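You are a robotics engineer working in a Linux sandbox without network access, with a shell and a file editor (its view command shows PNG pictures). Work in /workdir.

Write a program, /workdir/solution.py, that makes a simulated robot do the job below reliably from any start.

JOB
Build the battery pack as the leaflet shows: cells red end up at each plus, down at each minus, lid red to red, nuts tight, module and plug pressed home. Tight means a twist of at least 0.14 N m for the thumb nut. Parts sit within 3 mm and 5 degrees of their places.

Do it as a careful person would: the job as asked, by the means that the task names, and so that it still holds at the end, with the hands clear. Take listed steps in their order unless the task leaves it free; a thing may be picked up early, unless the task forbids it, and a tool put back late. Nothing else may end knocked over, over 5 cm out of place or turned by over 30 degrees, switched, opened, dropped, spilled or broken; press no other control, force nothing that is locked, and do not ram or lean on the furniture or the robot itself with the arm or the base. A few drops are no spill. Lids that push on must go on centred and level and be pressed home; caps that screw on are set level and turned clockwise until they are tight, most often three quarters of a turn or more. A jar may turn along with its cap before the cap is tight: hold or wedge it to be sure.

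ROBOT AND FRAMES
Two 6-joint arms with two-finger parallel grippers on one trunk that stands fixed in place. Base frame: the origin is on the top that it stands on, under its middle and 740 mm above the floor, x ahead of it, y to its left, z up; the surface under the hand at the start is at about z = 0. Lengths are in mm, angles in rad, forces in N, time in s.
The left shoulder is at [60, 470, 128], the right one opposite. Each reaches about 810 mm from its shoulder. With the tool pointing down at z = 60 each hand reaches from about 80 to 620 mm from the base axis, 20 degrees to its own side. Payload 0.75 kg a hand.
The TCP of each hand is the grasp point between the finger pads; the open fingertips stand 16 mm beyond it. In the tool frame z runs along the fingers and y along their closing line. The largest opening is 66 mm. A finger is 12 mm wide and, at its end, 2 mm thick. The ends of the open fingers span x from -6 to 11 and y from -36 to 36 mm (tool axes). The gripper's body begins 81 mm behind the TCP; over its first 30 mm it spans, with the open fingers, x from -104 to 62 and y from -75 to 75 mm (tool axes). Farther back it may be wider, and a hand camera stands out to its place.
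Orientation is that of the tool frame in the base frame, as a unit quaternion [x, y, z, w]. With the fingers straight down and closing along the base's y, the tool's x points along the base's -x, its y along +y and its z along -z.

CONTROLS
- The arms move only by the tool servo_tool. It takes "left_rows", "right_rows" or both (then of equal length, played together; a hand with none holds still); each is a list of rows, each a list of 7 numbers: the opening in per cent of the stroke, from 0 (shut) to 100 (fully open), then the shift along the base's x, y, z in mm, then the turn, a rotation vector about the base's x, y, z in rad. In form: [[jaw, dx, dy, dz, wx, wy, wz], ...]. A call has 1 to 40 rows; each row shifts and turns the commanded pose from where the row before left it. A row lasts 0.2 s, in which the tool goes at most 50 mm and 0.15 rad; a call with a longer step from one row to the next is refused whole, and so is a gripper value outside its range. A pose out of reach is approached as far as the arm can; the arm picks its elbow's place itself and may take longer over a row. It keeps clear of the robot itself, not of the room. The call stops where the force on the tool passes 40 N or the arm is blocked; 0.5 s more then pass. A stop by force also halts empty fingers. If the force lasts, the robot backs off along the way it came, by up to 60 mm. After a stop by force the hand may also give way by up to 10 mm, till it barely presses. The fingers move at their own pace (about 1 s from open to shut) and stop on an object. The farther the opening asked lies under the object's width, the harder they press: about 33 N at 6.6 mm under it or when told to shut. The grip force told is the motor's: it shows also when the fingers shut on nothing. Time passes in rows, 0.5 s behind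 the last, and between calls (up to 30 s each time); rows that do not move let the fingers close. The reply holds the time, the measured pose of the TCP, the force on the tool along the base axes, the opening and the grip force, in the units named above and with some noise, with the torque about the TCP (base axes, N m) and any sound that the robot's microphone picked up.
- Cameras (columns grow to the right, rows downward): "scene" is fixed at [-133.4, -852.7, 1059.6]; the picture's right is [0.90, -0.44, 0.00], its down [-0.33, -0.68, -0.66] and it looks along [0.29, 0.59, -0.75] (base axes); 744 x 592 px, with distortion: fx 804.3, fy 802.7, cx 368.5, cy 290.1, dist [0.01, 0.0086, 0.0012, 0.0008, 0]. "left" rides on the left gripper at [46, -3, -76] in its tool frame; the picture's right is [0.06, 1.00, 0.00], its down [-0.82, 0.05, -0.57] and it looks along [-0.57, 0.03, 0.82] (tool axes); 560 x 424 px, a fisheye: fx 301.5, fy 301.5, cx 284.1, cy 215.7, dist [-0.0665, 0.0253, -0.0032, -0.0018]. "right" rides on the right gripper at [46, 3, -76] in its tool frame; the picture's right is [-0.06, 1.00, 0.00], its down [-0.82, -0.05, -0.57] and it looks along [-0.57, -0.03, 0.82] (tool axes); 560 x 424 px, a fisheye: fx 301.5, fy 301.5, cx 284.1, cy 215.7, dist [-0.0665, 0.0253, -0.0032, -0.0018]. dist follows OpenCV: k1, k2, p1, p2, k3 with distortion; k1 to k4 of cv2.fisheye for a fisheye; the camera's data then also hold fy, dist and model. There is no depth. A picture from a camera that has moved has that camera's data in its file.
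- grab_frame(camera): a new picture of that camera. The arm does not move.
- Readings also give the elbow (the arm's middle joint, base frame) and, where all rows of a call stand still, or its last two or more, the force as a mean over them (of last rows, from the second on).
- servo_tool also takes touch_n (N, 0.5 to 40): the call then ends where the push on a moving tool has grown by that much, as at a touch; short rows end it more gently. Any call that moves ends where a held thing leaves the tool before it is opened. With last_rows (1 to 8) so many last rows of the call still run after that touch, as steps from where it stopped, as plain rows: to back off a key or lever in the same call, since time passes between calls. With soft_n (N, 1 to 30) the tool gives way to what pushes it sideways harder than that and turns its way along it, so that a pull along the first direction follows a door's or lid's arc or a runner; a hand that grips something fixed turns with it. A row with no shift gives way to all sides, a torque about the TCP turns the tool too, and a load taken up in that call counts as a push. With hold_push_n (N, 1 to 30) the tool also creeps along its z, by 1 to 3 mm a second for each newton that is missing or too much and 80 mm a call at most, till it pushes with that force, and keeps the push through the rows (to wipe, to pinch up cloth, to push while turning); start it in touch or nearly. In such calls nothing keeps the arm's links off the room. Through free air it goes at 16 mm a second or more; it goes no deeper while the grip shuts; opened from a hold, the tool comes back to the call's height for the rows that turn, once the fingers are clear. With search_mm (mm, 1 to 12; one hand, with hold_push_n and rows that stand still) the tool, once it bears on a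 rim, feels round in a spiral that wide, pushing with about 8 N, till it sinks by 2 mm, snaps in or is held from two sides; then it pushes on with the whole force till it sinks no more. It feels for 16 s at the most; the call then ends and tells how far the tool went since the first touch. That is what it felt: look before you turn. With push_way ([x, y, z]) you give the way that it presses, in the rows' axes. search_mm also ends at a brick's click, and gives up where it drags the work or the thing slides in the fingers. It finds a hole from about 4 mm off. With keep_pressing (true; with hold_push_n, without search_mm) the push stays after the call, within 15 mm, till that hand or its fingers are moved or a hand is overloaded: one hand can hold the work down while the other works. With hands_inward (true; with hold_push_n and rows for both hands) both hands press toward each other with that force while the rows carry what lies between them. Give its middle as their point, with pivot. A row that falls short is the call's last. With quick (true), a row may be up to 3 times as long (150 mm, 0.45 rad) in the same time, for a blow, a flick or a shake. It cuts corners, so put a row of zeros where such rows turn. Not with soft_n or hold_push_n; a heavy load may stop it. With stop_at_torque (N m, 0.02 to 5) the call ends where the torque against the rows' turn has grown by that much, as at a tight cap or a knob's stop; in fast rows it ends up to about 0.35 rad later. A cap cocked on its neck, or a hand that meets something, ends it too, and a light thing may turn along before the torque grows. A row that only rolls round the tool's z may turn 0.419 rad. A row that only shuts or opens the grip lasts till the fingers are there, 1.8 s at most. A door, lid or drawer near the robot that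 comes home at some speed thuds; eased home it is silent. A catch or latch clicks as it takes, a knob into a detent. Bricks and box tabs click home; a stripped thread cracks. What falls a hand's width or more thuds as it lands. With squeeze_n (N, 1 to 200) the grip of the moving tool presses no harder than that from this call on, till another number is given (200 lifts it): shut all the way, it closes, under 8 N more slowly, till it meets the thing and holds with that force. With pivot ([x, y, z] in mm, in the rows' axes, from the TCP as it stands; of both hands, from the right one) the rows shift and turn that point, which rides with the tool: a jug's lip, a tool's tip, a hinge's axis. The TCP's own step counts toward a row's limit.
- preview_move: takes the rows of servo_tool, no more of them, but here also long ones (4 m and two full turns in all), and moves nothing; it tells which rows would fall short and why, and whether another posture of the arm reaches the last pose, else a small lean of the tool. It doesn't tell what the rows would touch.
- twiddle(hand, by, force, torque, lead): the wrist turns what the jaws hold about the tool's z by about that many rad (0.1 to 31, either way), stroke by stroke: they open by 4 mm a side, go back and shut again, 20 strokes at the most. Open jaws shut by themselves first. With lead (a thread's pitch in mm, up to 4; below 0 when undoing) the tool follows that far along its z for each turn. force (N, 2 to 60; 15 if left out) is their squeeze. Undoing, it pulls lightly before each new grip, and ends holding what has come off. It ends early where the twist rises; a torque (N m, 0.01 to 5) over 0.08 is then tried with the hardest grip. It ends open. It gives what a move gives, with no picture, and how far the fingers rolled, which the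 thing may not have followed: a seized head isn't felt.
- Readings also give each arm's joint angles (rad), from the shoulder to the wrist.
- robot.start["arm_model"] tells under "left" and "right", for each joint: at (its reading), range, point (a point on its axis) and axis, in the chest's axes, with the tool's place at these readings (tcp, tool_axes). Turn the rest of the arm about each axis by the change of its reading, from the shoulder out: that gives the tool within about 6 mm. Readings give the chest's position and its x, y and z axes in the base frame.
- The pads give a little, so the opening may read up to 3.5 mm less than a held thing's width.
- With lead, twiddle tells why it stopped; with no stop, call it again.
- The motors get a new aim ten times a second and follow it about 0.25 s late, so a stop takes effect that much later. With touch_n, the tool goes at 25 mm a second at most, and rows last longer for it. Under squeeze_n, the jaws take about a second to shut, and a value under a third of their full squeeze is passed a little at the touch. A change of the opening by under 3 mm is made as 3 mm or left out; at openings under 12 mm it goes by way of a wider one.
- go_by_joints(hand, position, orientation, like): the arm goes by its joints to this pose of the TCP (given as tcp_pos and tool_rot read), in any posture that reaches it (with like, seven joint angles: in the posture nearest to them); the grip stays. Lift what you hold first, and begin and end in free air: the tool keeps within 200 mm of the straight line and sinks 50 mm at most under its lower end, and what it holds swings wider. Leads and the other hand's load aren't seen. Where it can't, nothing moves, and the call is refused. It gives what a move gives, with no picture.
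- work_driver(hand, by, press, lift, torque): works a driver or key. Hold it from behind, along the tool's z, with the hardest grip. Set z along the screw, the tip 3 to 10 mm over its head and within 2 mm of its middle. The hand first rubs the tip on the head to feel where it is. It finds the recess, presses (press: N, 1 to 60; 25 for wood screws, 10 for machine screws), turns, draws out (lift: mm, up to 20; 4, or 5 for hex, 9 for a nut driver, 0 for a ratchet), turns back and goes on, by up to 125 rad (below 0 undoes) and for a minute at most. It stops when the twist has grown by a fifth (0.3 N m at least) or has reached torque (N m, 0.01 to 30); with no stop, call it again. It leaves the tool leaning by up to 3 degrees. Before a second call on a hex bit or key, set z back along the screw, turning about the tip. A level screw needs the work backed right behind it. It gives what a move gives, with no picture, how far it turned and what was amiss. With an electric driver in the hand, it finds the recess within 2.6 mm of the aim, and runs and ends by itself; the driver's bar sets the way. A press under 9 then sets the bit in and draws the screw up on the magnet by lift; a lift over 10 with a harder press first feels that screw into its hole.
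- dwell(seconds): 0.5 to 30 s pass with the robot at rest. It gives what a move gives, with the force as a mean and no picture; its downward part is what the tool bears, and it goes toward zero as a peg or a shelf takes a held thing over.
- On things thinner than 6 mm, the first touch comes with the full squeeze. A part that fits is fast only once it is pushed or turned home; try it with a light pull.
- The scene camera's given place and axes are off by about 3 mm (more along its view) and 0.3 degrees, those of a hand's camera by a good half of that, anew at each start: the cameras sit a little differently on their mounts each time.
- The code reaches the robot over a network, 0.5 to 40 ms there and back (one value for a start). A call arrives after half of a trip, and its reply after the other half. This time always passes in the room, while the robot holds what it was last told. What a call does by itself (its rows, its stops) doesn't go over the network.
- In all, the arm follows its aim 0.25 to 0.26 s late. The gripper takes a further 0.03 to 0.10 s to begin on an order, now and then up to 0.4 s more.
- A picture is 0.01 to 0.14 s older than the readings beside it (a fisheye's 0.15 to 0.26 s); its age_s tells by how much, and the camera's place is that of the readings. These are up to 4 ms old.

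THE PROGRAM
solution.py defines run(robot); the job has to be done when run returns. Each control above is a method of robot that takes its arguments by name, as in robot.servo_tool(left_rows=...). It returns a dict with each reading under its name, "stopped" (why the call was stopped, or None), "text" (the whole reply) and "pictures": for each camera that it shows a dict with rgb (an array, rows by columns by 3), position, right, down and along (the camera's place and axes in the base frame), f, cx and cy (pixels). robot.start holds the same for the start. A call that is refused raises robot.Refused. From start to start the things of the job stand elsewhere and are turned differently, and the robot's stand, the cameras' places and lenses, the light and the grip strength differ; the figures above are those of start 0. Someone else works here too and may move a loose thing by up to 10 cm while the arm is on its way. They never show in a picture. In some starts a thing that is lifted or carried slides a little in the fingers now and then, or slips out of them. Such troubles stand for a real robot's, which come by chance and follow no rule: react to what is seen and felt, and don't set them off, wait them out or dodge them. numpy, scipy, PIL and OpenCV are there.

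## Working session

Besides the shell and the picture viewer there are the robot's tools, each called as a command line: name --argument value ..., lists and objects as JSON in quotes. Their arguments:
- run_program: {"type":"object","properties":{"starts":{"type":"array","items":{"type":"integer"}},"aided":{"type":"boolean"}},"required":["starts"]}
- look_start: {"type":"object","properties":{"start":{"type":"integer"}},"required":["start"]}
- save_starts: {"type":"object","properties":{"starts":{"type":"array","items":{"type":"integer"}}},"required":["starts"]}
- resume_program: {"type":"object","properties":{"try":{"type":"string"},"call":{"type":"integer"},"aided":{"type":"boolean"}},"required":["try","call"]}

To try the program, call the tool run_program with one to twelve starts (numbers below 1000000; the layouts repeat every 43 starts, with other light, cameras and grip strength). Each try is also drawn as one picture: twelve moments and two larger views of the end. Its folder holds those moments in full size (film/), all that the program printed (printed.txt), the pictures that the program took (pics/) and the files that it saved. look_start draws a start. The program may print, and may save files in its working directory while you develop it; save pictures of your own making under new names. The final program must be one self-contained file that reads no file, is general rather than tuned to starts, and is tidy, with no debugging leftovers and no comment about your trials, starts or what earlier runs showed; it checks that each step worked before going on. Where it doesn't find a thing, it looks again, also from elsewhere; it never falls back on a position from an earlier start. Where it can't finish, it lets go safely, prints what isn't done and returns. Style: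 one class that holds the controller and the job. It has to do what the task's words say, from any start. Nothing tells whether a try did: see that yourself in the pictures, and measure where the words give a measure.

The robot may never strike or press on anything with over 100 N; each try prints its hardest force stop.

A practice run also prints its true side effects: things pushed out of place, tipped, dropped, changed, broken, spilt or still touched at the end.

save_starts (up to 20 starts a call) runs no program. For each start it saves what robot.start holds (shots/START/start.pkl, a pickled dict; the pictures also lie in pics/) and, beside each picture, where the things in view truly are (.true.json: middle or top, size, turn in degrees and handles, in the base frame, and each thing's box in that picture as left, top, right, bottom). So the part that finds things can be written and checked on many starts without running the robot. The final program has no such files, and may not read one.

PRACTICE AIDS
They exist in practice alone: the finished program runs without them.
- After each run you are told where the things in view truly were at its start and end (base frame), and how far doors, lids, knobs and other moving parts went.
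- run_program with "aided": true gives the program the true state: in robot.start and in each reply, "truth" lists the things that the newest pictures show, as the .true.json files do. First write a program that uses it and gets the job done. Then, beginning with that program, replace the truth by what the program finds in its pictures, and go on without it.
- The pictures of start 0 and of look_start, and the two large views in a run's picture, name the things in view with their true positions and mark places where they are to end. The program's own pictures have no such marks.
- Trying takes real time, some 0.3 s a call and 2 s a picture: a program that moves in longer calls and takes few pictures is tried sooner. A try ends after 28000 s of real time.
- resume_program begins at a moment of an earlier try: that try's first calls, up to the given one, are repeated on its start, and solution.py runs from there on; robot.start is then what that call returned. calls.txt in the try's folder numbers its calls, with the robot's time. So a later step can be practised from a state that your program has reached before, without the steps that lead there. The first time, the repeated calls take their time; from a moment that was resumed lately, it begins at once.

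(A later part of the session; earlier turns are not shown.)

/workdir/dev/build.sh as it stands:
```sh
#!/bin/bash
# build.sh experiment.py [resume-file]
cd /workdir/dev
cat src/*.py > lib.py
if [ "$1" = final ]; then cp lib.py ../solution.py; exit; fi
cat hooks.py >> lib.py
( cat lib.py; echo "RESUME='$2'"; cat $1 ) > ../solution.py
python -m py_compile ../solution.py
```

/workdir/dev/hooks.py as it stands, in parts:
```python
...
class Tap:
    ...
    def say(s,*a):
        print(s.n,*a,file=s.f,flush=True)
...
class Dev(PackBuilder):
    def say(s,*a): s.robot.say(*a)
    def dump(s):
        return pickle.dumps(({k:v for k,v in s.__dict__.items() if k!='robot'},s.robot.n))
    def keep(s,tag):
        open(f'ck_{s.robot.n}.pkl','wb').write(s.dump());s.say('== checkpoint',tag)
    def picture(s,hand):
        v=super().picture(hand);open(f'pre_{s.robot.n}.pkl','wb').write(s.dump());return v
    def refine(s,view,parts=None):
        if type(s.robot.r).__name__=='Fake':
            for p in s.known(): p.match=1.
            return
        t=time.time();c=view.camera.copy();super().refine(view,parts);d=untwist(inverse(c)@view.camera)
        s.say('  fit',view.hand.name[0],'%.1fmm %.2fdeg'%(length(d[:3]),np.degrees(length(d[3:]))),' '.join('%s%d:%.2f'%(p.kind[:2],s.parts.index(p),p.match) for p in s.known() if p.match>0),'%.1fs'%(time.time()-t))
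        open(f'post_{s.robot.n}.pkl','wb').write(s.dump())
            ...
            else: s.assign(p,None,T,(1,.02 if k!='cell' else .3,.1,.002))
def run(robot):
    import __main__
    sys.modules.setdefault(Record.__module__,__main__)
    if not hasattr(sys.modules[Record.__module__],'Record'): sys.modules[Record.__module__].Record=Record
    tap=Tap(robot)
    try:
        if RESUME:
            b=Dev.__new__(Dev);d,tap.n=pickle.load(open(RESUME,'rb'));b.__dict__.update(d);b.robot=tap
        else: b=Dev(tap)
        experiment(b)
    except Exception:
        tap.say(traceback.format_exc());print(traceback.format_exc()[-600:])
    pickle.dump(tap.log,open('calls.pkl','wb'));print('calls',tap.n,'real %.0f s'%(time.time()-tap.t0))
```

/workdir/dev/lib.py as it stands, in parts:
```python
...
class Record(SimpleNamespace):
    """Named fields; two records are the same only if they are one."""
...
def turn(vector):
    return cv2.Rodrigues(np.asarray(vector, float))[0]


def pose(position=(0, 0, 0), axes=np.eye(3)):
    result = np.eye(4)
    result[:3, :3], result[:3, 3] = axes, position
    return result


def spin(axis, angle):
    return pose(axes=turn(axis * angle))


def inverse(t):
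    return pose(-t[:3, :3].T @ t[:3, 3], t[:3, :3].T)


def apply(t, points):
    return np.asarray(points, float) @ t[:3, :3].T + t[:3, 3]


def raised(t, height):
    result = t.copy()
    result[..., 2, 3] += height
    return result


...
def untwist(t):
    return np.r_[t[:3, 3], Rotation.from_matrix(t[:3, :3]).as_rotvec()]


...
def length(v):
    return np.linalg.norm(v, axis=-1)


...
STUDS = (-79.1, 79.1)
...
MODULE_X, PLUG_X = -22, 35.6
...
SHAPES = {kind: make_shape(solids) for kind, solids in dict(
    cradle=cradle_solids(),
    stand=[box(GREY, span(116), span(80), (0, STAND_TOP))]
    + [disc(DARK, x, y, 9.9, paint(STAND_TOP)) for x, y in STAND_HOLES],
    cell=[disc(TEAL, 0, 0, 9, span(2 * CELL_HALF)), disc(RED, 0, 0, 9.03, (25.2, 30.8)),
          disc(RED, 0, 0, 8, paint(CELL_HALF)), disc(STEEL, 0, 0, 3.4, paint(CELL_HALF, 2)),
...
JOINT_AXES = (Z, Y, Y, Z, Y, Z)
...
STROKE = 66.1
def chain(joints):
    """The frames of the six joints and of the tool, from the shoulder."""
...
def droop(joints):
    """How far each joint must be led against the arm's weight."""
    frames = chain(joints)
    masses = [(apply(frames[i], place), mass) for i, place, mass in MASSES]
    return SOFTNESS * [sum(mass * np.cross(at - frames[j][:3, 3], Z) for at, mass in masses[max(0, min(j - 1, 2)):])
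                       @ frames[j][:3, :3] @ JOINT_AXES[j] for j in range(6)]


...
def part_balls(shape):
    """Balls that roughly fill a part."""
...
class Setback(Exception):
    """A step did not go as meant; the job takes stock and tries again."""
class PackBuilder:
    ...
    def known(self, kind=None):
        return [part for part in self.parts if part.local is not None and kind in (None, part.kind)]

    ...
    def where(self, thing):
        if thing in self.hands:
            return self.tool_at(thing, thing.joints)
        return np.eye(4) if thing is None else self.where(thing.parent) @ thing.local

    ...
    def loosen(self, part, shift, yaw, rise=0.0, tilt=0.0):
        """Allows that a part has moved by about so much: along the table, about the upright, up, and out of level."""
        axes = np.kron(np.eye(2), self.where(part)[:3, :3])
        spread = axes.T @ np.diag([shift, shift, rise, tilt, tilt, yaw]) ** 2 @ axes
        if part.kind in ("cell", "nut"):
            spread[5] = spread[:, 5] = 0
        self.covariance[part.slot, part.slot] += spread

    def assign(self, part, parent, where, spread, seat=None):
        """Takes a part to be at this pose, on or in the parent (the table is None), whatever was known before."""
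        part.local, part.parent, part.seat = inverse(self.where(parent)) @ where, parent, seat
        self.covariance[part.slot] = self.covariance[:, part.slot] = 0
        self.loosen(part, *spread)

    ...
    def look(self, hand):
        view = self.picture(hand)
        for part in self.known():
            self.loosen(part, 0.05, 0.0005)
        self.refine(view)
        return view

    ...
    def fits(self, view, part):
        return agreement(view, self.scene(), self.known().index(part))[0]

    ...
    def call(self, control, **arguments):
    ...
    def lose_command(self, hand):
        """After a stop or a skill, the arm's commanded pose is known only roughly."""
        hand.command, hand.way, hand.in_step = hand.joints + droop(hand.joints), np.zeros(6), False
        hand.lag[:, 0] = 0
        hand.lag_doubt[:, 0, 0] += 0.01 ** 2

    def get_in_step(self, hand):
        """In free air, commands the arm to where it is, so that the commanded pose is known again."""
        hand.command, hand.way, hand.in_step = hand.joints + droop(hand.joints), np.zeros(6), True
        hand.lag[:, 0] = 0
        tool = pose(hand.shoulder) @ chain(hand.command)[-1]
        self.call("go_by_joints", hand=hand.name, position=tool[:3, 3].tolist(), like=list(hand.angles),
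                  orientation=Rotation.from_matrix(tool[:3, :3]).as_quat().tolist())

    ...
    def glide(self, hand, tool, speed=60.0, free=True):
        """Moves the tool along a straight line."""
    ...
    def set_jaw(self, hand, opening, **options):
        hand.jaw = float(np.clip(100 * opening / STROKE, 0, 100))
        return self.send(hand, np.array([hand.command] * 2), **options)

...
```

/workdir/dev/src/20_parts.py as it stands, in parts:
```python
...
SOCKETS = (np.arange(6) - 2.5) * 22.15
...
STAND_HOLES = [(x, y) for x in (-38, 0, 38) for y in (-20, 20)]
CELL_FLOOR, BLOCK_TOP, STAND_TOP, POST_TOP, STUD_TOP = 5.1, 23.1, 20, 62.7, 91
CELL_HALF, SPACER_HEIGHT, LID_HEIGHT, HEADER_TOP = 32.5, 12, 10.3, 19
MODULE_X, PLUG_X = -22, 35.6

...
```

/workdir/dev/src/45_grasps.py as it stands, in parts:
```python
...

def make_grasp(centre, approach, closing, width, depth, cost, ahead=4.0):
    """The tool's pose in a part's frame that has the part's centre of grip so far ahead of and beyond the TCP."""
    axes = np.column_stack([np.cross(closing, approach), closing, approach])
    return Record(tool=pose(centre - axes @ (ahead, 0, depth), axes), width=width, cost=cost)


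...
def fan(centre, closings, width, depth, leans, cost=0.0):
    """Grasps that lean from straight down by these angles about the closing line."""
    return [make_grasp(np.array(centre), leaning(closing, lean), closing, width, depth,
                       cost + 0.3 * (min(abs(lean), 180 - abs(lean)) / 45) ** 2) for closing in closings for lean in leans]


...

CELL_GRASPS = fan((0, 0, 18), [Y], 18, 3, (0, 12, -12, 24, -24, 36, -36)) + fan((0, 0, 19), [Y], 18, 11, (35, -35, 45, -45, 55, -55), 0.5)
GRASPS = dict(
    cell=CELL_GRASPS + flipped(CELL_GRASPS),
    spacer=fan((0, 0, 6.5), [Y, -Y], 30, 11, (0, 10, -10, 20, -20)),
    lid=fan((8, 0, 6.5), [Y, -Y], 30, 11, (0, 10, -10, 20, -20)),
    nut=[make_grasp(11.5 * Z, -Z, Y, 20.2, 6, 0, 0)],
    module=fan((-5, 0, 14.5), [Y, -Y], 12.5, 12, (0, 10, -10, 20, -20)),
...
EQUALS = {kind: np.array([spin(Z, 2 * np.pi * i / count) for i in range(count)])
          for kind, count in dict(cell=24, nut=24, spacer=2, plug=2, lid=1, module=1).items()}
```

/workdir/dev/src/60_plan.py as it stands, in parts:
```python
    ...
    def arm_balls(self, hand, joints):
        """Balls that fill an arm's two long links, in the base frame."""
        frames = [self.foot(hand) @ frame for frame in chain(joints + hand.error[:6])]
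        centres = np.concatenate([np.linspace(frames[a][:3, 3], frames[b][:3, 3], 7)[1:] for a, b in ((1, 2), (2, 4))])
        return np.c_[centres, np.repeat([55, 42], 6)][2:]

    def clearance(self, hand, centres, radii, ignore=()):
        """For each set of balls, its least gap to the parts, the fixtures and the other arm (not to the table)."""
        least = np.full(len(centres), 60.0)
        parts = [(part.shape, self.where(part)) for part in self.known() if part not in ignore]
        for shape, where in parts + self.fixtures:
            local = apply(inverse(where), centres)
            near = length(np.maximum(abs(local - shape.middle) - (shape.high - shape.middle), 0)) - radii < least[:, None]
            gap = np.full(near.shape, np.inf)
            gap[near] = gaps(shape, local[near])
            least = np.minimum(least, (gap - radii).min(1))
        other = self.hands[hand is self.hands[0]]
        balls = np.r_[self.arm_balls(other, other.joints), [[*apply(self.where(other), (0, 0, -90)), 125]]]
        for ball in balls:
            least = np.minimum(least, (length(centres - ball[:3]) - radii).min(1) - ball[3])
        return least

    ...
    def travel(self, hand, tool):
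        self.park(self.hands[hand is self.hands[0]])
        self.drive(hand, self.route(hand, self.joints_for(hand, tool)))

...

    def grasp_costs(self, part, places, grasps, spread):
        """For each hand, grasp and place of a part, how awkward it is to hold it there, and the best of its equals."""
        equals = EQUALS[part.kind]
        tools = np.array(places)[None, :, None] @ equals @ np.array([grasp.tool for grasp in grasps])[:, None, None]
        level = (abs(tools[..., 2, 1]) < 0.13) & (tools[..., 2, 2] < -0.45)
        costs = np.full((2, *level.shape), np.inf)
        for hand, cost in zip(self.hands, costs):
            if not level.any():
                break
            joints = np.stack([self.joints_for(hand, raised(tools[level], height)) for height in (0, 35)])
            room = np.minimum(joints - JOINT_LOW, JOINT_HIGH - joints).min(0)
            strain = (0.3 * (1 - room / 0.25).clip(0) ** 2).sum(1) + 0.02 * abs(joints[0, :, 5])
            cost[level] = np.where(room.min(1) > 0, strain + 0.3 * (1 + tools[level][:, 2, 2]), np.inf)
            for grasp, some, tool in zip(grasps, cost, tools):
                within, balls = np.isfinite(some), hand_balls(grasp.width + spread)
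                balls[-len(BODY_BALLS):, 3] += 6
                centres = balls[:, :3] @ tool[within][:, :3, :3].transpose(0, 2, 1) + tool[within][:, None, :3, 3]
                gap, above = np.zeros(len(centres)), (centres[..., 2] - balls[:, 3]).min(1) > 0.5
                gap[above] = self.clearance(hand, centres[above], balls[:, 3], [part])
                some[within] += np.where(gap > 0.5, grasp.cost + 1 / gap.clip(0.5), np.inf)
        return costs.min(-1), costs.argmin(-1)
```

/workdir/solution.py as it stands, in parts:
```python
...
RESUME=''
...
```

```bash
cd /workdir/dev; python - <<'EOF'
s=open('src/20_parts.py').read()
s=s.replace("CELL_FLOOR, BLOCK_TOP, STAND_TOP, POST_TOP, STUD_TOP = 5.1, 23.1, 20, 62.7, 91","PLATE_TOP, BLOCK_TOP, STAND_TOP, POST_TOP, STUD_TOP = 5.1, 23.1, 20, 62.7, 91")
s=s.replace("CELL_FLOOR","PLATE_TOP")
s=s.replace("MODULE_X, PLUG_X = -22, 35.6","MODULE_X, PLUG_X, CELL_IN_CRADLE, CELL_IN_STAND = -22, 35.6, 43, 37.7")
open('src/20_parts.py','w').write(s)
s=open('src/45_grasps.py').read()
s=s.replace("CELL_GRASPS = fan((0, 0, 18), [Y], 18, 3, (0, 12, -12, 24, -24, 36, -36)) + fan((0, 0, 19), [Y], 18, 11, (35, -35, 45, -45, 55, -55), 0.5)",
"""CELL_GRASPS = (fan((0, 0, 18), [Y], 18, 3, (0, 12, -12, 24, -24, 36, -36))
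               + fan((0, 0, 19), [Y], 18, 11, (35, -35, 45, -45, 55, -55), 0.5)
               + [make_grasp(0 * Z, X, Y, 18, 10, 0.2)])""")
s+='''# How a part can be left lying on the table.
RESTS = dict(cell=[pose(9 * Z, turn(np.pi / 2 * Y))], plug=[pose((0, 16, 5.7), turn(np.pi / 2 * X))],
             spacer=[np.eye(4)], lid=[np.eye(4)], nut=[np.eye(4)], module=[np.eye(4)])
'''
open('src/45_grasps.py','w').write(s)
s=open('src/60_plan.py').read()
s=s.rstrip()+'''

    def resting_seats(self, part):
        """Free places on the table where a part can wait for another grasp or the other hand."""
        count = 1 if part.kind == "nut" else 12
        places = np.array([pose((x, y, 0)) @ spin(Z, 2 * np.pi * (i + self.random.random()) / count) @ rest
                           for x in range(100, 420, 25) for y in range(-300, 301, 25) for i in range(count)
                           for rest in RESTS[part.kind]])
        balls = part_balls(part.shape)
        centres = balls[:, :3] @ places[:, :3, :3].transpose(0, 2, 1) + places[:, None, :3, 3]
        gap = self.clearance(None, centres, balls[:, 3], [part])
        order = np.argsort(-np.minimum(gap, 30) + abs(places[:, 1, 3]) / 25 + 10 * self.random.random(len(gap)))
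        return [make_seat(None, places[i], 0, 30) for i in order[:200] if gap[i] > 12]

    def plan(self, part, goal):
        """The first leg of the easiest way to a seat: hand, grasp, the part's equals at both ends, and where it ends."""
        grasps, equals, seats = GRASPS[part.kind], EQUALS[part.kind], [goal]
        for relayed in (False, True):
            seats += self.resting_seats(part) if relayed else []
            places = [self.where(part), *[self.where(seat.parent) @ seat.local for seat in seats]]
            costs, best = self.grasp_costs(part, places, grasps)
            remaining = np.r_[0, np.full(len(seats) - 1, np.inf)]
            for _ in range(3):
                onward = (costs[..., 1:] + remaining).min(-1, keepdims=True)
                remaining[1:] = (costs[..., 2:] + onward).min((0, 1)) + 1.5
            total = costs[..., :1] + costs[..., 1:] + remaining
            if total.min() < 2.5:
                break
        if np.isinf(total.min()):
            raise Setback(f"no way to bring the {part.kind} to its place")
        hand, grasp, seat = np.unravel_index(total.argmin(), total.shape)
        first, last = equals[best[hand, grasp, [0, seat + 1]]]
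        return Record(hand=self.hands[hand], grasp=grasps[grasp], first=first, last=last, seat=seats[seat])
'''
s=s.replace("def grasp_costs(self, part, places, grasps, spread):","def grasp_costs(self, part, places, grasps):").replace("grasp.width + spread","grasp.width + SPREAD")
s=s.replace("""        other = self.hands[hand is self.hands[0]]
        balls = np.r_[self.arm_balls(other, other.joints), [[*apply(self.where(other), (0, 0, -90)), 125]]]
        for ball in balls:
            least = np.minimum(least, (length(centres - ball[:3]) - radii).min(1) - ball[3])
""","""        if hand:
            other = self.hands[hand is self.hands[0]]
            for ball in [*self.arm_balls(other, other.joints), np.r_[apply(self.where(other), (0, 0, -90)), 125]]:
                least = np.minimum(least, (length(centres - ball[:3]) - radii).min(1) - ball[3])
""")
s=s.replace("gap[above] = self.clearance(hand, centres","gap[above] = self.clearance(None, centres")
open('src/60_plan.py','w').write(s)
s=open('src/45_grasps.py').read()
s=s.replace("def make_grasp(",'''SPREAD = 12


def make_seat(parent, local, entry, hover):
    """A part's place in its parent (the table is None), and the heights above it at which it enters and is clear."""
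    return Record(parent=parent, local=local, entry=entry, hover=hover)


def make_grasp(''',1).replace("grasps\n\nSPREAD","grasps\n\nSPREAD")
open('src/45_grasps.py','w').write(s)
EOF
cat > x6.py <<'EOF'
K=[]
def err(b,h,T,tag):
    d=untwist(inverse(T)@b.where(h.held or h));d=np.r_[T[:3,:3]@d[:3],np.degrees(T[:3,:3]@d[3:])];r=b.robot.last
    b.say(tag,d.round(1).tolist(),r.get(h.name+'_force'),r.get(h.name+'_grip_width'))
    if h.name+'_force' in r and h.in_step: K.append((h.name,h.joints,h.command,r[h.name+'_force'],r[h.name+'_torque']));pickle.dump(K,open('K.pkl','wb'))
def pick(b,leg,part):
    h,g,e=leg.hand,leg.grasp,leg.first;up=75 if part.parent else 40
    T=lambda:b.where(part)@e@g.tool
    b.set_jaw(h,g.width+SPREAD);b.travel(h,raised(T(),55));b.look(h);b.glide(h,raised(T(),25));b.look(h);b.glide(h,raised(T(),8));b.glide(h,T(),30);err(b,h,T(),'at')
    b.set_jaw(h,0);err(b,h,T(),'shut')
    part.local=part.local@e;W=b.where(h);l=inverse(W)@b.where(part);l[1,3]=0
    b.assign(part,h,W@l,(1,.03,1,.03));h.held=part;l=part.local.copy()
    b.glide(h,raised(W,up));b.look(h);b.say('held',untwist(inverse(l)@part.local),h.opening)
def put(b,leg,c,depths):
    h,s=leg.hand,leg.seat
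    P=lambda z:raised(b.where(s.parent)@s.local@leg.last,z);T=lambda z:P(z)@inverse(c.local)
    b.travel(h,T(s.hover));b.look(h);b.glide(h,T(s.hover-4));b.glide(h,T(s.entry+8));b.loosen(c,.3,.01,.3,.01);b.look(h);err(b,h,P(s.entry+8),'low')
    b.glide(h,T(s.entry+3),20);err(b,h,P(s.entry+3),'low2')
    for z in depths: b.glide(h,T(z),20,False);err(b,h,P(0),'to %g'%z)
    b.loosen(c,.3,.01,.3,.01);b.look(h);err(b,h,P(0),'seen')
def release(b,leg,c):
    h,s=leg.hand,leg.seat
    b.glide(h,b.where(h),20,False);W=b.where(c)
    b.set_jaw(h,leg.grasp.width+SPREAD);h.held=None;b.assign(c,s.parent,W,(.7,.02,1,.02),s);b.glide(h,raised(b.where(h),45));b.look(h);b.say('seat',c.local[:3,3],np.degrees(untwist(inverse(s.local@leg.last)@c.local)[3:]))
def bring(b,c,goal,depths):
    while 1:
        t=time.time();leg=b.plan(c,goal);b.say('PLAN',c.kind,leg.hand.name,GRASPS[c.kind].index(leg.grasp),leg.seat is goal,leg.seat.local[:3,3],'%.1fs'%(time.time()-t))
        pick(b,leg,c);put(b,leg,c,depths if leg.seat is goal else [-2])
        if leg.seat is goal: return leg
        release(b,leg,c);b.keep('relay')
def experiment(b):
    L,R=b.hands;cells=b.known('cell');sp,lid,n1,n2,mod,plug=b.parts[8:]
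    for c in cells:
        if c.parent is b.cradle: c.local[2,3]=43
    c=[c for c in cells if c.parent is None][0];c.local=pose(c.local[:3,3])@spin(Z,YAW)@spin(Y,np.pi/2)
    for c,i in((c,4),([c for c in cells if c.parent is b.stand][0],5)):
        leg=bring(b,c,make_seat(b.cradle,pose((SOCKETS[i],0,43))@spin(X,np.pi*(i%2)),12.7,75),[5,-3]);release(b,leg,c);b.keep('cell')
    leg=bring(b,sp,make_seat(b.cradle,pose((0,0,62.7)),28.3,55),[22,16,8,-3]);release(b,leg,sp);b.keep('spacer')
    leg=bring(b,lid,make_seat(b.cradle,pose((0,0,75.5)),15.5,45),[9,-3]);release(b,leg,lid);b.keep('lid')
EOF
python mont.py 2>&1 | tail -3; cat mont.py; ls ../runs/014_start4/pics | head -50 | tr '\n' ' '; ls ../runs/014_start4
```

```text
    out=sys.argv[1];cols=int(sys.argv[2]);sc=float(sys.argv[3]);fs=sys.argv[4:]
        ~~~~~~~~^^^
IndexError: list index out of range
import sys,cv2,numpy as np
def mont(files,cols,scale,out,labels=None):
    ims=[cv2.imread(f) if isinstance(f,str) else f for f in files]
    ims=[cv2.resize(i,None,fx=scale,fy=scale,interpolation=cv2.INTER_AREA if scale<1 else cv2.INTER_CUBIC) for i in ims]
    h=max(i.shape[0] for i in ims);w=max(i.shape[1] for i in ims)
    rows=(len(ims)+cols-1)//cols
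    M=np.zeros((rows*h,cols*w,3),np.uint8)
    for k,i in enumerate(ims):
        if labels is not None: cv2.putText(i,str(labels[k]),(3,16),0,0.55,(0,255,255),2)
        M[k//cols*h:k//cols*h+i.shape[0],k%cols*w:k%cols*w+i.shape[1]]=i
    cv2.imwrite(out,M)
if __name__=='__main__':
    out=sys.argv[1];cols=int(sys.argv[2]);sc=float(sys.argv[3]);fs=sys.argv[4:]
    mont(fs,cols,sc,out,[f.split('/')[-1][:-4] for f in fs])
000_left.json 000_left.png 000_right.json 000_right.png 000_scene.json 000_scene.png 001_scene.json 001_scene.png 011_left.json 011_left.png 013_left.json 013_left.png 020_left.json 020_left.png 024_left.json 024_left.png 028_left.json 028_left.png 033_left.json 033_left.png 038_left.json 038_left.png 042_left.json 042_left.png 044_left.json 044_left.png 050_left.json 050_left.png 053_left.json 053_left.png 056_left.json 056_left.png 061_left.json 061_left.png 066_left.json 066_left.png 071_left.json 071_left.png 073_left.json 073_left.png 079_left.json 079_left.png 082_left.json 082_left.png 085_left.json 085_left.png 090_left.json 090_left.png 095_left.json 095_left.png calls.pkl
calls.txt
ck_29.pkl
ck_52.pkl
ck_75.pkl
ck_98.pkl
film
film.png
log.txt
pics
post_10.pkl
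post_15.pkl
post_18.pkl
post_21.pkl
post_25.pkl
post_29.pkl
post_32.pkl
post_34.pkl
post_39.pkl
post_41.pkl
post_44.pkl
post_48.pkl
post_52.pkl
post_55.pkl
post_57.pkl
post_62.pkl
post_64.pkl
post_67.pkl
post_71.pkl
post_75.pkl
post_78.pkl
post_8.pkl
post_80.pkl
post_85.pkl
post_87.pkl
post_90.pkl
post_94.pkl
post_98.pkl
pre_10.pkl
pre_15.pkl
pre_18.pkl
pre_21.pkl
pre_25.pkl
pre_29.pkl
pre_32.pkl
pre_34.pkl
pre_39.pkl
pre_41.pkl
pre_44.pkl
pre_48.pkl
pre_52.pkl
pre_55.pkl
pre_57.pkl
pre_62.pkl
pre_64.pkl
pre_67.pkl
pre_71.pkl
pre_75.pkl
pre_78.pkl
pre_8.pkl
pre_80.pkl
pre_85.pkl
pre_87.pkl
pre_90.pkl
pre_94.pkl
pre_98.pkl
printed.txt
solution.py
```

```bash
cd /workdir/runs/014_start4; head -12 calls.txt | cut -c1-150; tail -3 calls.txt | cut -c1-150; python ../../dev/mont.py ../../dev/m1.png 2 1 pics/013_left.png pics/020_left.png pics/085_left.png pics/095_left.png
```

```text
1 0.1 s grab_frame
2 0.8 s go_by_joints
3 1.5 s go_by_joints
4 6.1 s servo_tool
5 10.8 s servo_tool
6 12.5 s servo_tool
7 20.1 s servo_tool
8 20.1 s grab_frame
9 22.5 s servo_tool
10 22.5 s grab_frame
11 25.0 s servo_tool
12 27.1 s servo_tool
96 177.8 s servo_tool
97 180.5 s servo_tool
98 180.5 s grab_frame
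```

View /workdir/dev/m1.png

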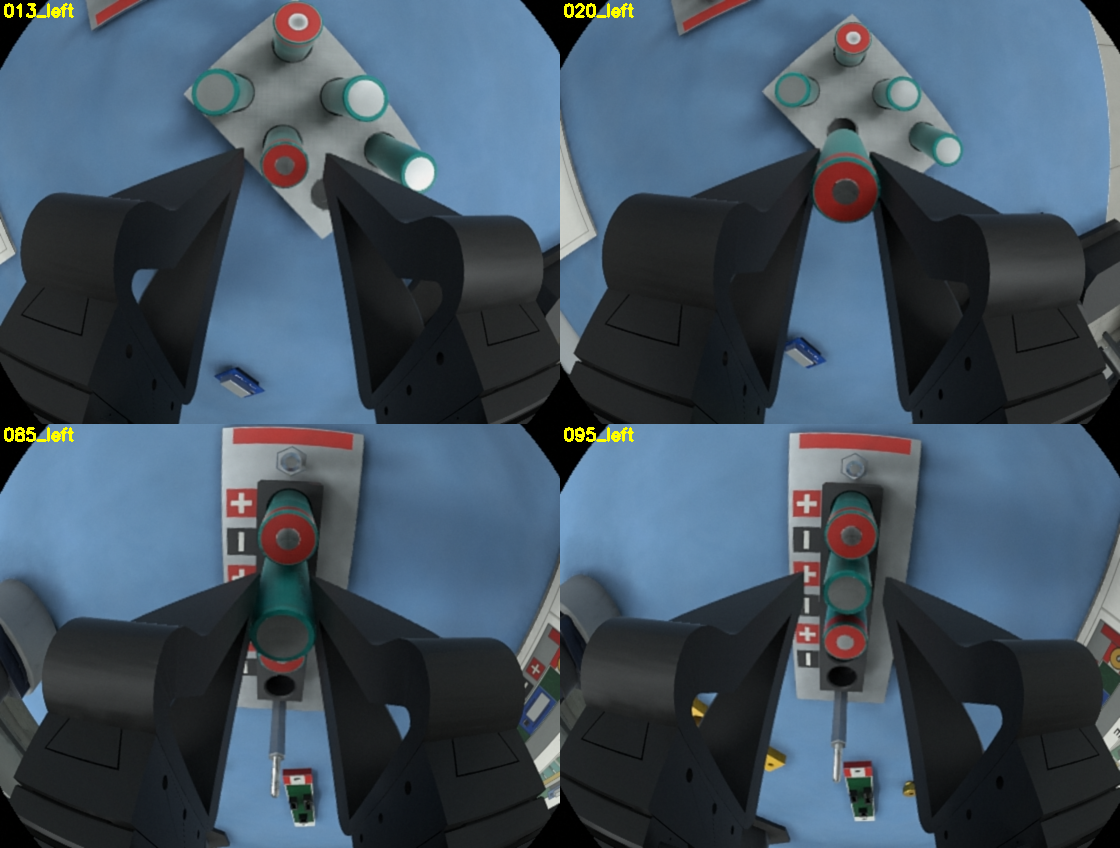

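```bash
cd /workdir/dev; python - <<'EOF'
s=open('x6.py').read()
s=s.replace("c.local=pose(c.local[:3,3])@spin(Z,YAW)@spin(Y,np.pi/2)","orient(b,L,c)")
s+='''
def orient(b,h,c):
    p=c.local[:3,3].copy();a=np.arctan2(*(p-h.shoulder)[1::-1])
    b.travel(h,pose([p[0],p[1],120])@spin(Z,a)@pose(axes=np.diag([-1.,1,-1])));v=b.picture(h);o=[]
    for y in np.arange(36)*np.pi/18:
        c.local=pose([p[0],p[1],9])@spin(Z,y)@spin(Y,np.pi/2);o.append(b.fits(v,c))
    b.say(np.round(o,2));b.assign(c,None,pose([p[0],p[1],9])@spin(Z,np.argmax(o)*np.pi/18)@spin(Y,np.pi/2),(2,.1,0,0));b.refine(v)
'''
open('x6.py','w').write(s)
EOF
./build.sh x6.py /workdir/runs/014_start4/ck_98.pkl;export OMP_NUM_THREADS=1; timeout 300 python fake.py 4 >/dev/null; cut -c1-170 /tmp/fake/log.txt | grep -v fit | grep -A30 -E "PLAN|Trace" | grep -vE " (at|shut|held|low|low2|to|seen|seat) " | tail -22
```

```text
0 Traceback (most recent call last):
  File "/workdir/solution.py", line 1101, in run
    b=Dev.__new__(Dev);d,tap.n=pickle.load(open(RESUME,'rb'));b.__dict__.update(d);b.robot=tap
                               ~~~~~~~~~~~^^^^^^^^^^^^^^^^^^^
ModuleNotFoundError: No module named '<run_path>'
```

```bash
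cd /workdir/dev; python - <<'EOF'
s=open('hooks.py').read()
s=s.replace("def run(robot):",'''class Loader(pickle.Unpickler):
    def find_class(s,m,n): return Record if n=='Record' else super().find_class(m,n)
def load(f): return Loader(open(f,'rb')).load()
def revive(f):
    b=Dev.__new__(Dev);d,n=load(f);b.__dict__.update(d)
    for p in b.parts: p.shape=SHAPES[p.kind]
    return b,n
def run(robot):''')
s=s.replace("b=Dev.__new__(Dev);d,tap.n=pickle.load(open(RESUME,'rb'));b.__dict__.update(d);b.robot=tap","""b,tap.n=revive(RESUME);b.robot=tap;tap.last=robot.start
            if type(robot).__name__=='Fake': robot.T={h.name:pose(h.shoulder)@chain(h.joints)[-1] for h in b.hands}""")
open('hooks.py','w').write(s)
EOF
./build.sh x6.py /workdir/runs/014_start4/ck_98.pkl;export OMP_NUM_THREADS=1; timeout 300 python fake.py 4 >/dev/null; cut -c1-170 /tmp/fake/log.txt | grep -v fit | grep -A30 -E "PLAN|Trace" | grep -vE " (at|shut|held|low|low2|to|seen|seat) " | tail -22
```

```text
100 PLAN cell left 7 True [33.22  0.   43.  ] 0.1s
125 == checkpoint cell
125 PLAN cell left 14 True [55.38  0.   43.  ] 0.2s
148 == checkpoint cell
148 PLAN spacer right 0 True [ 0.   0.  62.7] 0.0s
175 == checkpoint spacer
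175 PLAN lid right 5 True [ 0.   0.  75.5] 0.0s
198 == checkpoint lid
```

resume_program --try "014_start4" --call 98 --aided true

```text
start 4: the program ran to its end; ended at 433 s after 125 calls; force stops 0; side effects: none; picture: runs/015_start4/film.png
truly, at the start (base frame, mm): cell cradle middle [246.0, 34.0, 45.0], turned -90.0 degrees; teal cell middle [184.0, 251.0, 38.0], turned -65.0 degrees; teal cell middle [131.0, 268.0, 38.0], turned -15.0 degrees; teal cell middle [164.0, 200.0, 38.0], turned 35.0 degrees; teal cell middle [148.0, 234.0, 38.0], turned 85.0 degrees; teal cell middle [289.0, 329.0, 9.0], turned 11.0 degrees; teal cell middle [200.0, 217.0, 38.0], turned -175.0 degrees; yellow cell spacer middle [119.0, -115.0, 6.0], turned -44.0 degrees; contact lid middle [282.0, -250.0, 10.0], turned -81.0 degrees; thumb nut middle [324.0, -80.0, 8.0], turned 117.0 degrees; thumb nut middle [340.0, -219.0, 8.0], turned -103.0 degrees; blue protection module middle [287.0, 454.0, 9.0], turned 109.0 degrees; orange link plug middle [464.0, -217.0, 6.0], turned -162.0 degrees; battery pack leaflet middle [550.0, 44.0, 133.0], turned -94.0 degrees; cell stand middle [166.0, 243.0, 10.0], turned -65.0 degrees
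truly, at the end (base frame, mm): cell cradle middle [246.0, 34.0, 45.0], turned -90.0 degrees; teal cell middle [246.0, 89.0, 43.0], turned 127.0 degrees; teal cell middle [246.0, 67.0, 43.0], turned -39.0 degrees; teal cell middle [247.0, 45.0, 43.0], turned 85.0 degrees; teal cell middle [247.0, 23.0, 43.0], turned 52.0 degrees; teal cell middle [247.0, 1.0, 43.0], turned -81.0 degrees; teal cell middle [247.0, -21.0, 43.0], turned 145.0 degrees; yellow cell spacer middle [247.0, 34.0, 69.0], turned 90.0 degrees; contact lid middle [247.0, 35.0, 85.0], turned -90.0 degrees; thumb nut middle [324.0, -80.0, 8.0], turned 117.0 degrees; thumb nut middle [340.0, -219.0, 8.0], turned -103.0 degrees; blue protection module middle [287.0, 454.0, 9.0], turned 109.0 degrees; cell stand middle [166.0, 243.0, 10.0], turned -65.0 degrees; battery pack leaflet middle [550.0, 44.0, 133.0], turned -94.0 degrees
calls 223 real 145 s
```

```bash
cd /workdir; cat $(ls -d runs/* | tail -1)/log.txt | cut -c1-170 | grep -v " fit "
```

```text
100 [0.36 0.41 0.48 0.55 0.63 0.71 0.73 0.65 0.57 0.5  0.42 0.38 0.35 0.33 0.32 0.32 0.33 0.34 0.36 0.41 0.48 0.58 0.7  0.81 0.85 0.74 0.62 0.51 0.42 0.38 0.35 0.33 0.32 
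100 PLAN cell left 13 False [100. 100.   9.] 0.6s
107 at [0.1, -1.6, 0.5, -0.1, 0.1, -0.3] [-0.1, -1.2, 1.9] 30.8
108 shut [0.2, -1.7, 0.3, -0.1, -0.1, -0.3] [0.1, -0.7, 2.2] 16.8
110 held [ 0.16  0.04  0.72 -0.    0.01  0.  ] 16.8
116 low [-1.1, 0.2, 0.1, 0.5, 0.2, -0.4] None None
117 low2 [0.1, 0.5, -0.3, 0.1, 0.1, -0.1] [0.3, -0.6, 1.9] 16.8
118 to -2 [0.3, 0.0, 0.0, -0.0, 0.0, 0.1] [0.2, 3.0, 9.5] 16.8
119 seen [-0.3, 0.7, 0.2, 0.4, 0.4, -0.2] None None
123 seat [99.46 99.77  9.55] [ 0.08  1.21 -0.16]
123 == checkpoint relay
123 PLAN cell right 7 True [33.22  0.   43.  ] 0.1s
132 at [-0.7, 1.5, 2.8, 0.6, 0.1, -0.2] [-0.9, -0.8, 1.0] 30.0
133 shut [-0.2, 1.0, 2.5, 0.6, -0.2, 0.2] [-2.2, -2.2, 2.1] 17.1
135 held [0.53 0.29 0.3  0.02 0.   0.  ] 17.1
141 low [0.7, 2.1, 0.4, -0.1, 0.1, 0.0] None None
142 low2 [0.2, -0.5, -1.2, -0.2, -0.2, 0.2] [0.6, -0.4, 0.4] 16.8
143 to 5 [-0.2, -0.6, 6.3, -0.1, -0.1, 0.1] [1.0, 1.7, 0.9] 16.8
144 to -3 [-0.2, -0.6, 0.7, 0.3, -0.2, 0.1] [1.2, -0.6, 3.7] 16.8
145 seen [0.5, 0.2, 0.9, 0.2, -0.2, 0.1] None None
149 seat [33.1  -0.14 43.59] [-0.59 -0.56  0.  ]
149 == checkpoint cell
149 PLAN cell left 14 True [55.38  0.   43.  ] 0.1s
157 at [0.5, -0.2, -0.6, -0.2, -0.2, 0.2] [0.5, 0.6, 1.1] 30.0
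158 shut [0.5, 0.3, -1.5, 0.1, 0.1, 0.2] [0.6, 0.8, 2.8] 16.8
160 held [-0.81 -0.16  0.5   0.01  0.    0.  ] 16.8
165 low [-0.9, 1.1, 0.9, 0.8, 0.2, -0.2] None None
166 low2 [-0.5, 0.2, -2.7, 0.4, 0.1, -0.1] [1.5, -4.1, -0.5] 16.8
167 to 5 [0.6, -0.3, 5.7, 0.1, -0.0, -0.0] [-0.9, 0.7, 0.9] 16.8
168 to -3 [0.9, -0.3, -1.0, -0.0, -0.1, -0.0] [0.3, 1.0, 6.2] 16.8
169 seen [-0.2, 0.6, -0.8, -0.5, -0.0, -0.1] None None
173 seat [54.76 -0.03 42.95] [0.08 0.84 0.06]
173 == checkpoint cell
173 PLAN spacer right 0 True [ 0.   0.  62.7] 0.0s
181 at [-0.5, -1.0, 0.5, 0.1, -0.2, -0.0] [-0.4, 0.5, 1.2] 42.0
182 shut [-0.3, -1.1, 0.2, 0.0, 0.1, 0.1] [-1.0, 1.6, 2.9] 29.1
184 held [ 0.09 -0.09  0.5  -0.01  0.   -0.  ] 29.1
190 low [0.5, -0.7, 1.1, -0.1, 0.1, 0.0] None None
191 low2 [-0.5, 0.5, -0.8, 0.1, -0.0, -0.0] [-0.3, 0.7, 0.9] 29.1
192 to 22 [-0.5, -0.3, 21.4, -0.0, -0.0, 0.3] [-0.1, 0.7, 1.8] 29.1
193 to 16 [-0.3, -0.4, 14.9, 0.0, 0.1, 0.3] [-0.2, 1.6, 0.8] 29.1
194 to 8 [-0.3, -0.4, 7.9, 0.1, -0.0, 0.2] [-1.0, -0.3, 1.4] 29.1
195 to -3 [-0.2, -0.1, 0.6, 0.3, -0.0, 0.1] [0.4, 1.0, 7.1] 29.1
196 seen [0.3, -0.1, 0.8, 0.2, 0.1, 0.1] None None
200 seat [ 0.04  0.02 63.96] [0.1  0.28 0.04]
200 == checkpoint spacer
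200 PLAN lid right 5 True [ 0.   0.  75.5] 0.0s
207 at [-0.0, -1.2, 0.3, 0.0, -0.0, -0.1] [-0.8, 0.1, 1.5] 42.3
208 shut [-0.6, -1.4, -0.6, -0.2, 0.3, -0.5] [-1.1, 1.3, 3.3] 29.1
210 held [-0.43  0.05  0.31  0.01  0.   -0.  ] 29.1
215 low [0.9, -0.1, 0.5, -0.1, -0.2, -0.2] None None
216 low2 [-1.7, 0.7, -0.6, 0.1, 0.1, 0.3] [2.5, 7.3, 0.3] 29.1
217 to 9 [-1.0, -0.2, 8.4, -0.0, 0.1, 0.3] [-1.7, -1.0, 0.7] 29.1
218 to -3 [-0.5, -0.1, 1.1, 0.2, 0.1, 0.0] [0.8, 0.7, 9.2] 29.1
219 seen [0.5, -0.4, 1.0, -0.2, 0.4, 0.0] None None
223 seat [-0.18  0.27 76.4 ] [ 0.59 -0.52 -0.04]
223 == checkpoint lid
```

```bash
cd /workdir/dev; cat > k1.py <<'EOF'
from lib import *
import glob
K=load(glob.glob('../runs/015*/K.pkl')[0])
D=[];
for n,q,c,f,t in K:
    fr=chain(q);p=fr[-1][:3,3];J=np.array([np.r_[np.cross(F[:3,:3]@a,p-F[:3,3])/1e3,F[:3,:3]@a] for F,a in zip(fr,JOINT_AXES)])
    D.append((c-q-droop(q),-J@np.r_[f,t]))
d,t=np.array(D).transpose(1,0,2)
for j in range(6):
    A=np.c_[t[:,j],np.ones(len(t))];s=np.linalg.lstsq(A,d[:,j]*1e3,rcond=None)[0];print(j,s,np.std(d[:,j]*1e3-A@s).round(2),np.std(d[:,j]*1e3).round(2),np.std(t[:,j]).round(2))
EOF
python k1.py; cd ../runs/015_start4; ls pics | tail -8 | tr '\n' ' '
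```

```text
0 [ 2.57 -2.1 ] 3.59 3.7 0.36
1 [2.77 1.73] 6.33 7.11 1.17
2 [ 3.24 -1.12] 5.2 5.68 0.7
3 [-2.25  0.28] 5.04 5.05 0.12
4 [-0.82  2.5 ] 4.53 4.54 0.43
5 [11.46  1.86] 5.16 5.19 0.05
251_right.json 251_right.png 254_right.json 254_right.png 258_right.json 258_right.png 262_right.json 262_right.png 
```

```bash
cd /workdir/dev; sed -i 's/make_grasp(11.5 \* Z, -Z, Y, 20.2, 6, 0, 0)/make_grasp(11.5 * Z, -Z, Y, 20.2, 8.5, 0, 0)/' src/45_grasps.py; python - <<'EOF'
s=open('x6.py').read()
s=s[:s.index('def experiment')]
open('xs.py','w').write(s)
open('x7.py','w').write(s+'''
def experiment(b):
    L,R=b.hands;sp,lid,n1,n2,mod,plug=b.parts[8:]
    for n,x in zip((n1,n2),STUDS[::-1]):
        leg=bring(b,n,make_seat(b.cradle,pose((x,0,86)),5,35),[3,0]);h=leg.hand;b.keep('nut on')
        for k in range(3):
            r=b.call('twiddle',hand=h.name,by=12,force=15,torque=.2,lead=.8);b.say(r['text'].replace('\\n',' | ')[-330:] if k==0 and n is n1 else '',b.where(h)[:3,3],r[h.name+'_torque'])
            if r['stopped']: break
        b.lose_command(h);h.jaw=100*h.opening/STROKE;W=b.where(b.cradle)@leg.seat.local;h.held=None;b.assign(n,b.cradle,W,(.7,0,3,.02));b.glide(h,raised(b.where(h),45),free=False);b.get_in_step(h);b.look(h);b.say('seat',n.local[:3,3]);b.keep('nut')
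    for c,x in((mod,MODULE_X),(plug,PLUG_X)):
        leg=bring(b,c,make_seat(lid,pose((x,0,11)),8,38),[4,-3,-10,-20]);release(b,leg,c);b.keep(c.kind)
''')
EOF
./build.sh x7.py /workdir/runs/015_start4/ck_223.pkl
```

```text
(no output)
```

resume_program --try "015_start4" --call 223 --aided true

```text
start 4: the program ran to its end; ended at 681 s after 36 calls; force stops 0; side effects: pack nut is still touched; picture: runs/016_start4/film.png
truly, at the start (base frame, mm): cell cradle middle [246.0, 34.0, 45.0], turned -90.0 degrees; teal cell middle [184.0, 251.0, 38.0], turned -65.0 degrees; teal cell middle [131.0, 268.0, 38.0], turned -15.0 degrees; teal cell middle [164.0, 200.0, 38.0], turned 35.0 degrees; teal cell middle [148.0, 234.0, 38.0], turned 85.0 degrees; teal cell middle [289.0, 329.0, 9.0], turned 11.0 degrees; teal cell middle [200.0, 217.0, 38.0], turned -175.0 degrees; yellow cell spacer middle [119.0, -115.0, 6.0], turned -44.0 degrees; contact lid middle [282.0, -250.0, 10.0], turned -81.0 degrees; thumb nut middle [324.0, -80.0, 8.0], turned 117.0 degrees; thumb nut middle [340.0, -219.0, 8.0], turned -103.0 degrees; blue protection module middle [287.0, 454.0, 9.0], turned 109.0 degrees; orange link plug middle [464.0, -217.0, 6.0], turned -162.0 degrees; battery pack leaflet middle [550.0, 44.0, 133.0], turned -94.0 degrees; cell stand middle [166.0, 243.0, 10.0], turned -65.0 degrees
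truly, at the end (base frame, mm): cell cradle middle [243.0, 32.0, 45.0], turned -92.0 degrees; teal cell middle [245.0, 87.0, 43.0], turned 125.0 degrees; teal cell middle [244.0, 65.0, 43.0], turned -41.0 degrees; teal cell middle [244.0, 43.0, 43.0], turned 83.0 degrees; teal cell middle [243.0, 21.0, 43.0], turned 50.0 degrees; teal cell middle [243.0, -1.0, 43.0], turned -80.0 degrees; teal cell middle [242.0, -23.0, 43.0], turned 144.0 degrees; yellow cell spacer middle [244.0, 32.0, 69.0], turned 88.0 degrees; contact lid middle [244.0, 33.0, 85.0], turned -92.0 degrees; thumb nut middle [241.0, -47.0, 94.0], turned -14.0 degrees; thumb nut middle [342.0, -219.0, 48.0], turned -104.0 degrees; blue protection module middle [287.0, 454.0, 9.0], turned 109.0 degrees; orange link plug middle [464.0, -217.0, 6.0], turned -162.0 degrees; battery pack leaflet middle [550.0, 44.0, 133.0], turned -94.0 degrees; cell stand middle [166.0, 243.0, 10.0], turned -65.0 degrees
      ~~~^^^^^^^^^^^^^^^^^^^^^^^^^^^^^^^^^^^^^^^^^^^^^^
  File "solution.py", line 1132, in put
    b.travel(h,T(s.hover));b.look(h);b.glide(h,T(s.hover-4));b.glide(h,T(s.entry+8));b.loosen(c,.3,.01,.3,.01);b.look(h);err(b,h,P(s.entry+8),'low')
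    ~~~~~~~~^^^^^^^^^^^^^^
  File "solution.py", line 984, in travel
    self.drive(hand, self.route(hand, self.joints_for(hand, tool)))
                     ~~~~~~~~~~^^^^^^^^^^^^^^^^^^^^^^^^^^^^^^^^^^^
  File "solution.py", line 976, in route
    raise Setback(f"no clear way for the {hand.name} arm")
<run_path>.Setback: no clear way for the right arm

calls 259 real 154 s
```

```bash
cd /workdir; cat $(ls -d runs/* | tail -1)/log.txt | cut -c1-420 | grep -v " fit "
```

```text
223 PLAN nut right 0 True [79.1  0.  86. ] 0.0s
231 at [-0.1, 0.2, -0.7, 0.1, 0.0, -0.0] [1.4, 0.3, 1.6] 32.2
232 shut [-0.2, 0.1, -1.0, -0.0, 0.1, -0.1] [1.4, 0.8, 5.0] 19.0
234 held [ 0.2  -0.03 -0.82 -0.    0.   -0.  ] 19.0
239 low [0.1, 0.4, 2.0, -0.0, 0.1, 0.1] None None
240 low2 [-0.9, -0.1, -0.2, -0.0, 0.0, -0.0] [-0.6, -0.2, 1.6] 19.0
241 to 3 [-0.9, -0.3, 3.6, -0.1, 0.3, -0.1] [-1.7, -0.3, 7.9] 19.0
242 to 0 [-0.7, -0.2, 3.6, 0.1, 0.1, -0.1] [-1.5, -0.1, 11.1] 19.0
243 seen [0.1, -0.6, 3.8, -0.3, 0.2, -0.1] None None
243 == checkpoint nut on
244 ! twiddle ['fingers rolled: 9.425', 'strokes: 4'] None
244 ht_torque: [-0.01, -0.02, 0.09] | right_grip_width: 66.1 | right_finger_force: 0.1 | right_joint angles: [1.134, 0.401, 0.0, 1.407, 0.065, 1.353, 2.676] | right_elbow: [133.1, -313.9, 380.9] | chest position: [0.0, -0.2, 128.2] | chest axes: [[1.0, 0.0, 0.0], [0.0, 1.0, 0.0], [0.0, 0.0, 1.0]] | fingers rolled: 9.425 | strokes: 4 [244.21 -43.96 109.8 ] [-0.01, -0.02, 0.09]
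245 ! twiddle ['fingers rolled: 7.383', 'strokes: 5'] None
245  [245.88 -45.49 111.26] [0.06, 0.0, 0.01]
246 ! twiddle ['fingers rolled: 12.008', 'strokes: 5'] None
246  [242.18 -46.73 102.53] [-0.01, 0.02, 0.03]
248 ! go_by_joints [] None
249 seat [79.47 -1.53 86.31]
249 == checkpoint nut
249 PLAN nut right 0 False [125. 100.   0.] 0.6s
256 at [-1.0, -0.1, 0.5, 0.1, -0.2, 0.3] [0.8, 1.2, 1.3] 31.4
257 shut [-1.2, -0.3, 0.0, 0.2, -0.3, 0.2] [0.0, 0.7, 5.8] 19.6
259 held [ 0.44 -0.   -0.61  0.   -0.    0.  ] 19.6
259 Traceback (most recent call last):
  File "solution.py", line 1111, in run
    experiment(b)
    ~~~~~~~~~~^^^
  File "solution.py", line 1150, in experiment
    leg=bring(b,n,make_seat(b.cradle,pose((x,0,86)),5,35),[3,0]);h=leg.hand;b.keep('nut on')
  File "solution.py", line 1143, in bring
    pick(b,leg,c);put(b,leg,c,depths if leg.seat is goal else [-2])
                  ~~~^^^^^^^^^^^^^^^^^^^^^^^^^^^^^^^^^^^^^^^^^^^^^^
  File "solution.py", line 1132, in put
    b.travel(h,T(s.hover));b.look(h);b.glide(h,T(s.hover-4));b.glide(h,T(s.entry+8));b.loosen(c,.3,.01,.3,.01);b.look(h);err(b,h,P(s.entry+8),'low')
    ~~~~~~~~^^^^^^^^^^^^^^
  File "solution.py", line 984, in travel
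    self.drive(hand, self.route(hand, self.joints_for(hand, tool)))
                     ~~~~~~~~~~^^^^^^^^^^^^^^^^^^^^^^^^^^^^^^^^^^^
  File "solution.py", line 976, in route
    raise Setback(f"no clear way for the {hand.name} arm")
<run_path>.Setback: no clear way for the right arm
```

```bash
cd /workdir/dev; python - <<'EOF'
from lib import *
L=load('../runs/016_start4/calls.pkl')
for n,name,k,r in L:
    if name=='twiddle' or n in(242,): print(n,{a:b for a,b in r.items() if not a.startswith(('left','chest','truth','text','right_j','right_e'))}, [ (t['name'],t['centre'],t['yaw']) for t in r.get('truth',[]) if 'nut' in t['name']]); print(r['text'][:100])
EOF
sed -n 243,248p ../runs/016_start4/calls.txt; ls ../runs/016_start4/pics | tr '\n' ' '
```

```text
242 {'stopped': None, 'clock': 471.1, 'right_tcp_pos': [246.1, -50.4, 110.1], 'right_tool_rot': [-0.705, 0.708, 0.027, -0.015], 'right_force': [-1.5, -0.1, 11.1], 'right_torque': [-0.14, 0.02, 0.01], 'right_grip_width': 19.0, 'right_finger_force': 27.1, "right joints allow a turn about the tool's z of": [3.491, -2.443]} [('thumb nut', [247.0, -45.0, 98.0], -135.0), ('thumb nut', [340.0, -219.0, 8.0], -103.0)]
clock: 471.1
left_tcp_pos: [315.9, 471.1, 237.3]
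left_tool_rot: [0.0, 1.0, -0.002, 0.002]
left_force
244 {'stopped': None, 'clock': 534.5, 'right_tcp_pos': [243.3, -48.1, 110.9], 'right_tool_rot': [0.702, 0.712, -0.021, -0.027], 'right_force': [0.6, -1.4, -0.1], 'right_mean force': [-0.13, -1.03, 0.1], 'right_torque': [-0.01, -0.02, 0.09], 'right_grip_width': 66.1, 'right_finger_force': 0.1, 'fingers rolled': 9.425, 'strokes': 4} [('thumb nut', [245.0, -45.0, 96.0], 47.0), ('thumb nut', [340.0, -219.0, 8.0], -103.0)]
clock: 534.5
left_tcp_pos: [315.9, 471.2, 237.3]
left_tool_rot: [0.0, 1.0, -0.002, 0.002]
left_force
245 {'stopped': None, 'clock': 616.8, 'right_tcp_pos': [244.9, -49.8, 112.1], 'right_tool_rot': [0.849, -0.527, -0.02, 0.011], 'right_force': [-0.9, -3.1, -1.7], 'right_mean force': [-1.23, -3.36, -0.95], 'right_torque': [0.06, 0.0, 0.01], 'right_grip_width': 65.2, 'right_finger_force': 0.1, 'fingers rolled': 7.383, 'strokes': 5} [('thumb nut', [246.0, -45.0, 95.0], -55.0), ('thumb nut', [340.0, -219.0, 8.0], -103.0)]
clock: 616.8
left_tcp_pos: [315.9, 471.2, 237.3]
left_tool_rot: [0.0, 1.0, -0.002, 0.002]
left_force
246 {'stopped': None, 'clock': 658.3, 'right_tcp_pos': [241.2, -51.1, 103.3], 'right_tool_rot': [0.256, 0.966, -0.012, -0.02], 'right_force': [-0.6, -1.1, -0.7], 'right_mean force': [-0.78, -2.3, -1.54], 'right_torque': [-0.01, 0.02, 0.03], 'right_grip_width': 31.4, 'right_finger_force': 0.1, 'fingers rolled': 12.008, 'strokes': 5} [('thumb nut', [241.0, -47.0, 94.0], -14.0), ('thumb nut', [340.0, -219.0, 8.0], -103.0)]
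clock: 658.3
left_tcp_pos: [315.9, 471.2, 237.3]
left_tool_rot: [0.0, 1.0, -0.002, 0.002]
left_force
243 471.1 s grab_frame
244 534.5 s twiddle
245 616.8 s twiddle
246 658.3 s twiddle
247 661.0 s servo_tool
248 661.7 s go_by_joints
264_right.json 264_right.png 269_right.json 269_right.png 271_right.json 271_right.png 276_right.json 276_right.png 278_right.json 278_right.png 281_right.json 281_right.png 286_right.json 286_right.png 295_right.json 295_right.png 298_right.json 298_right.png 300_right.json 300_right.png 305_right.json 305_right.png 
```

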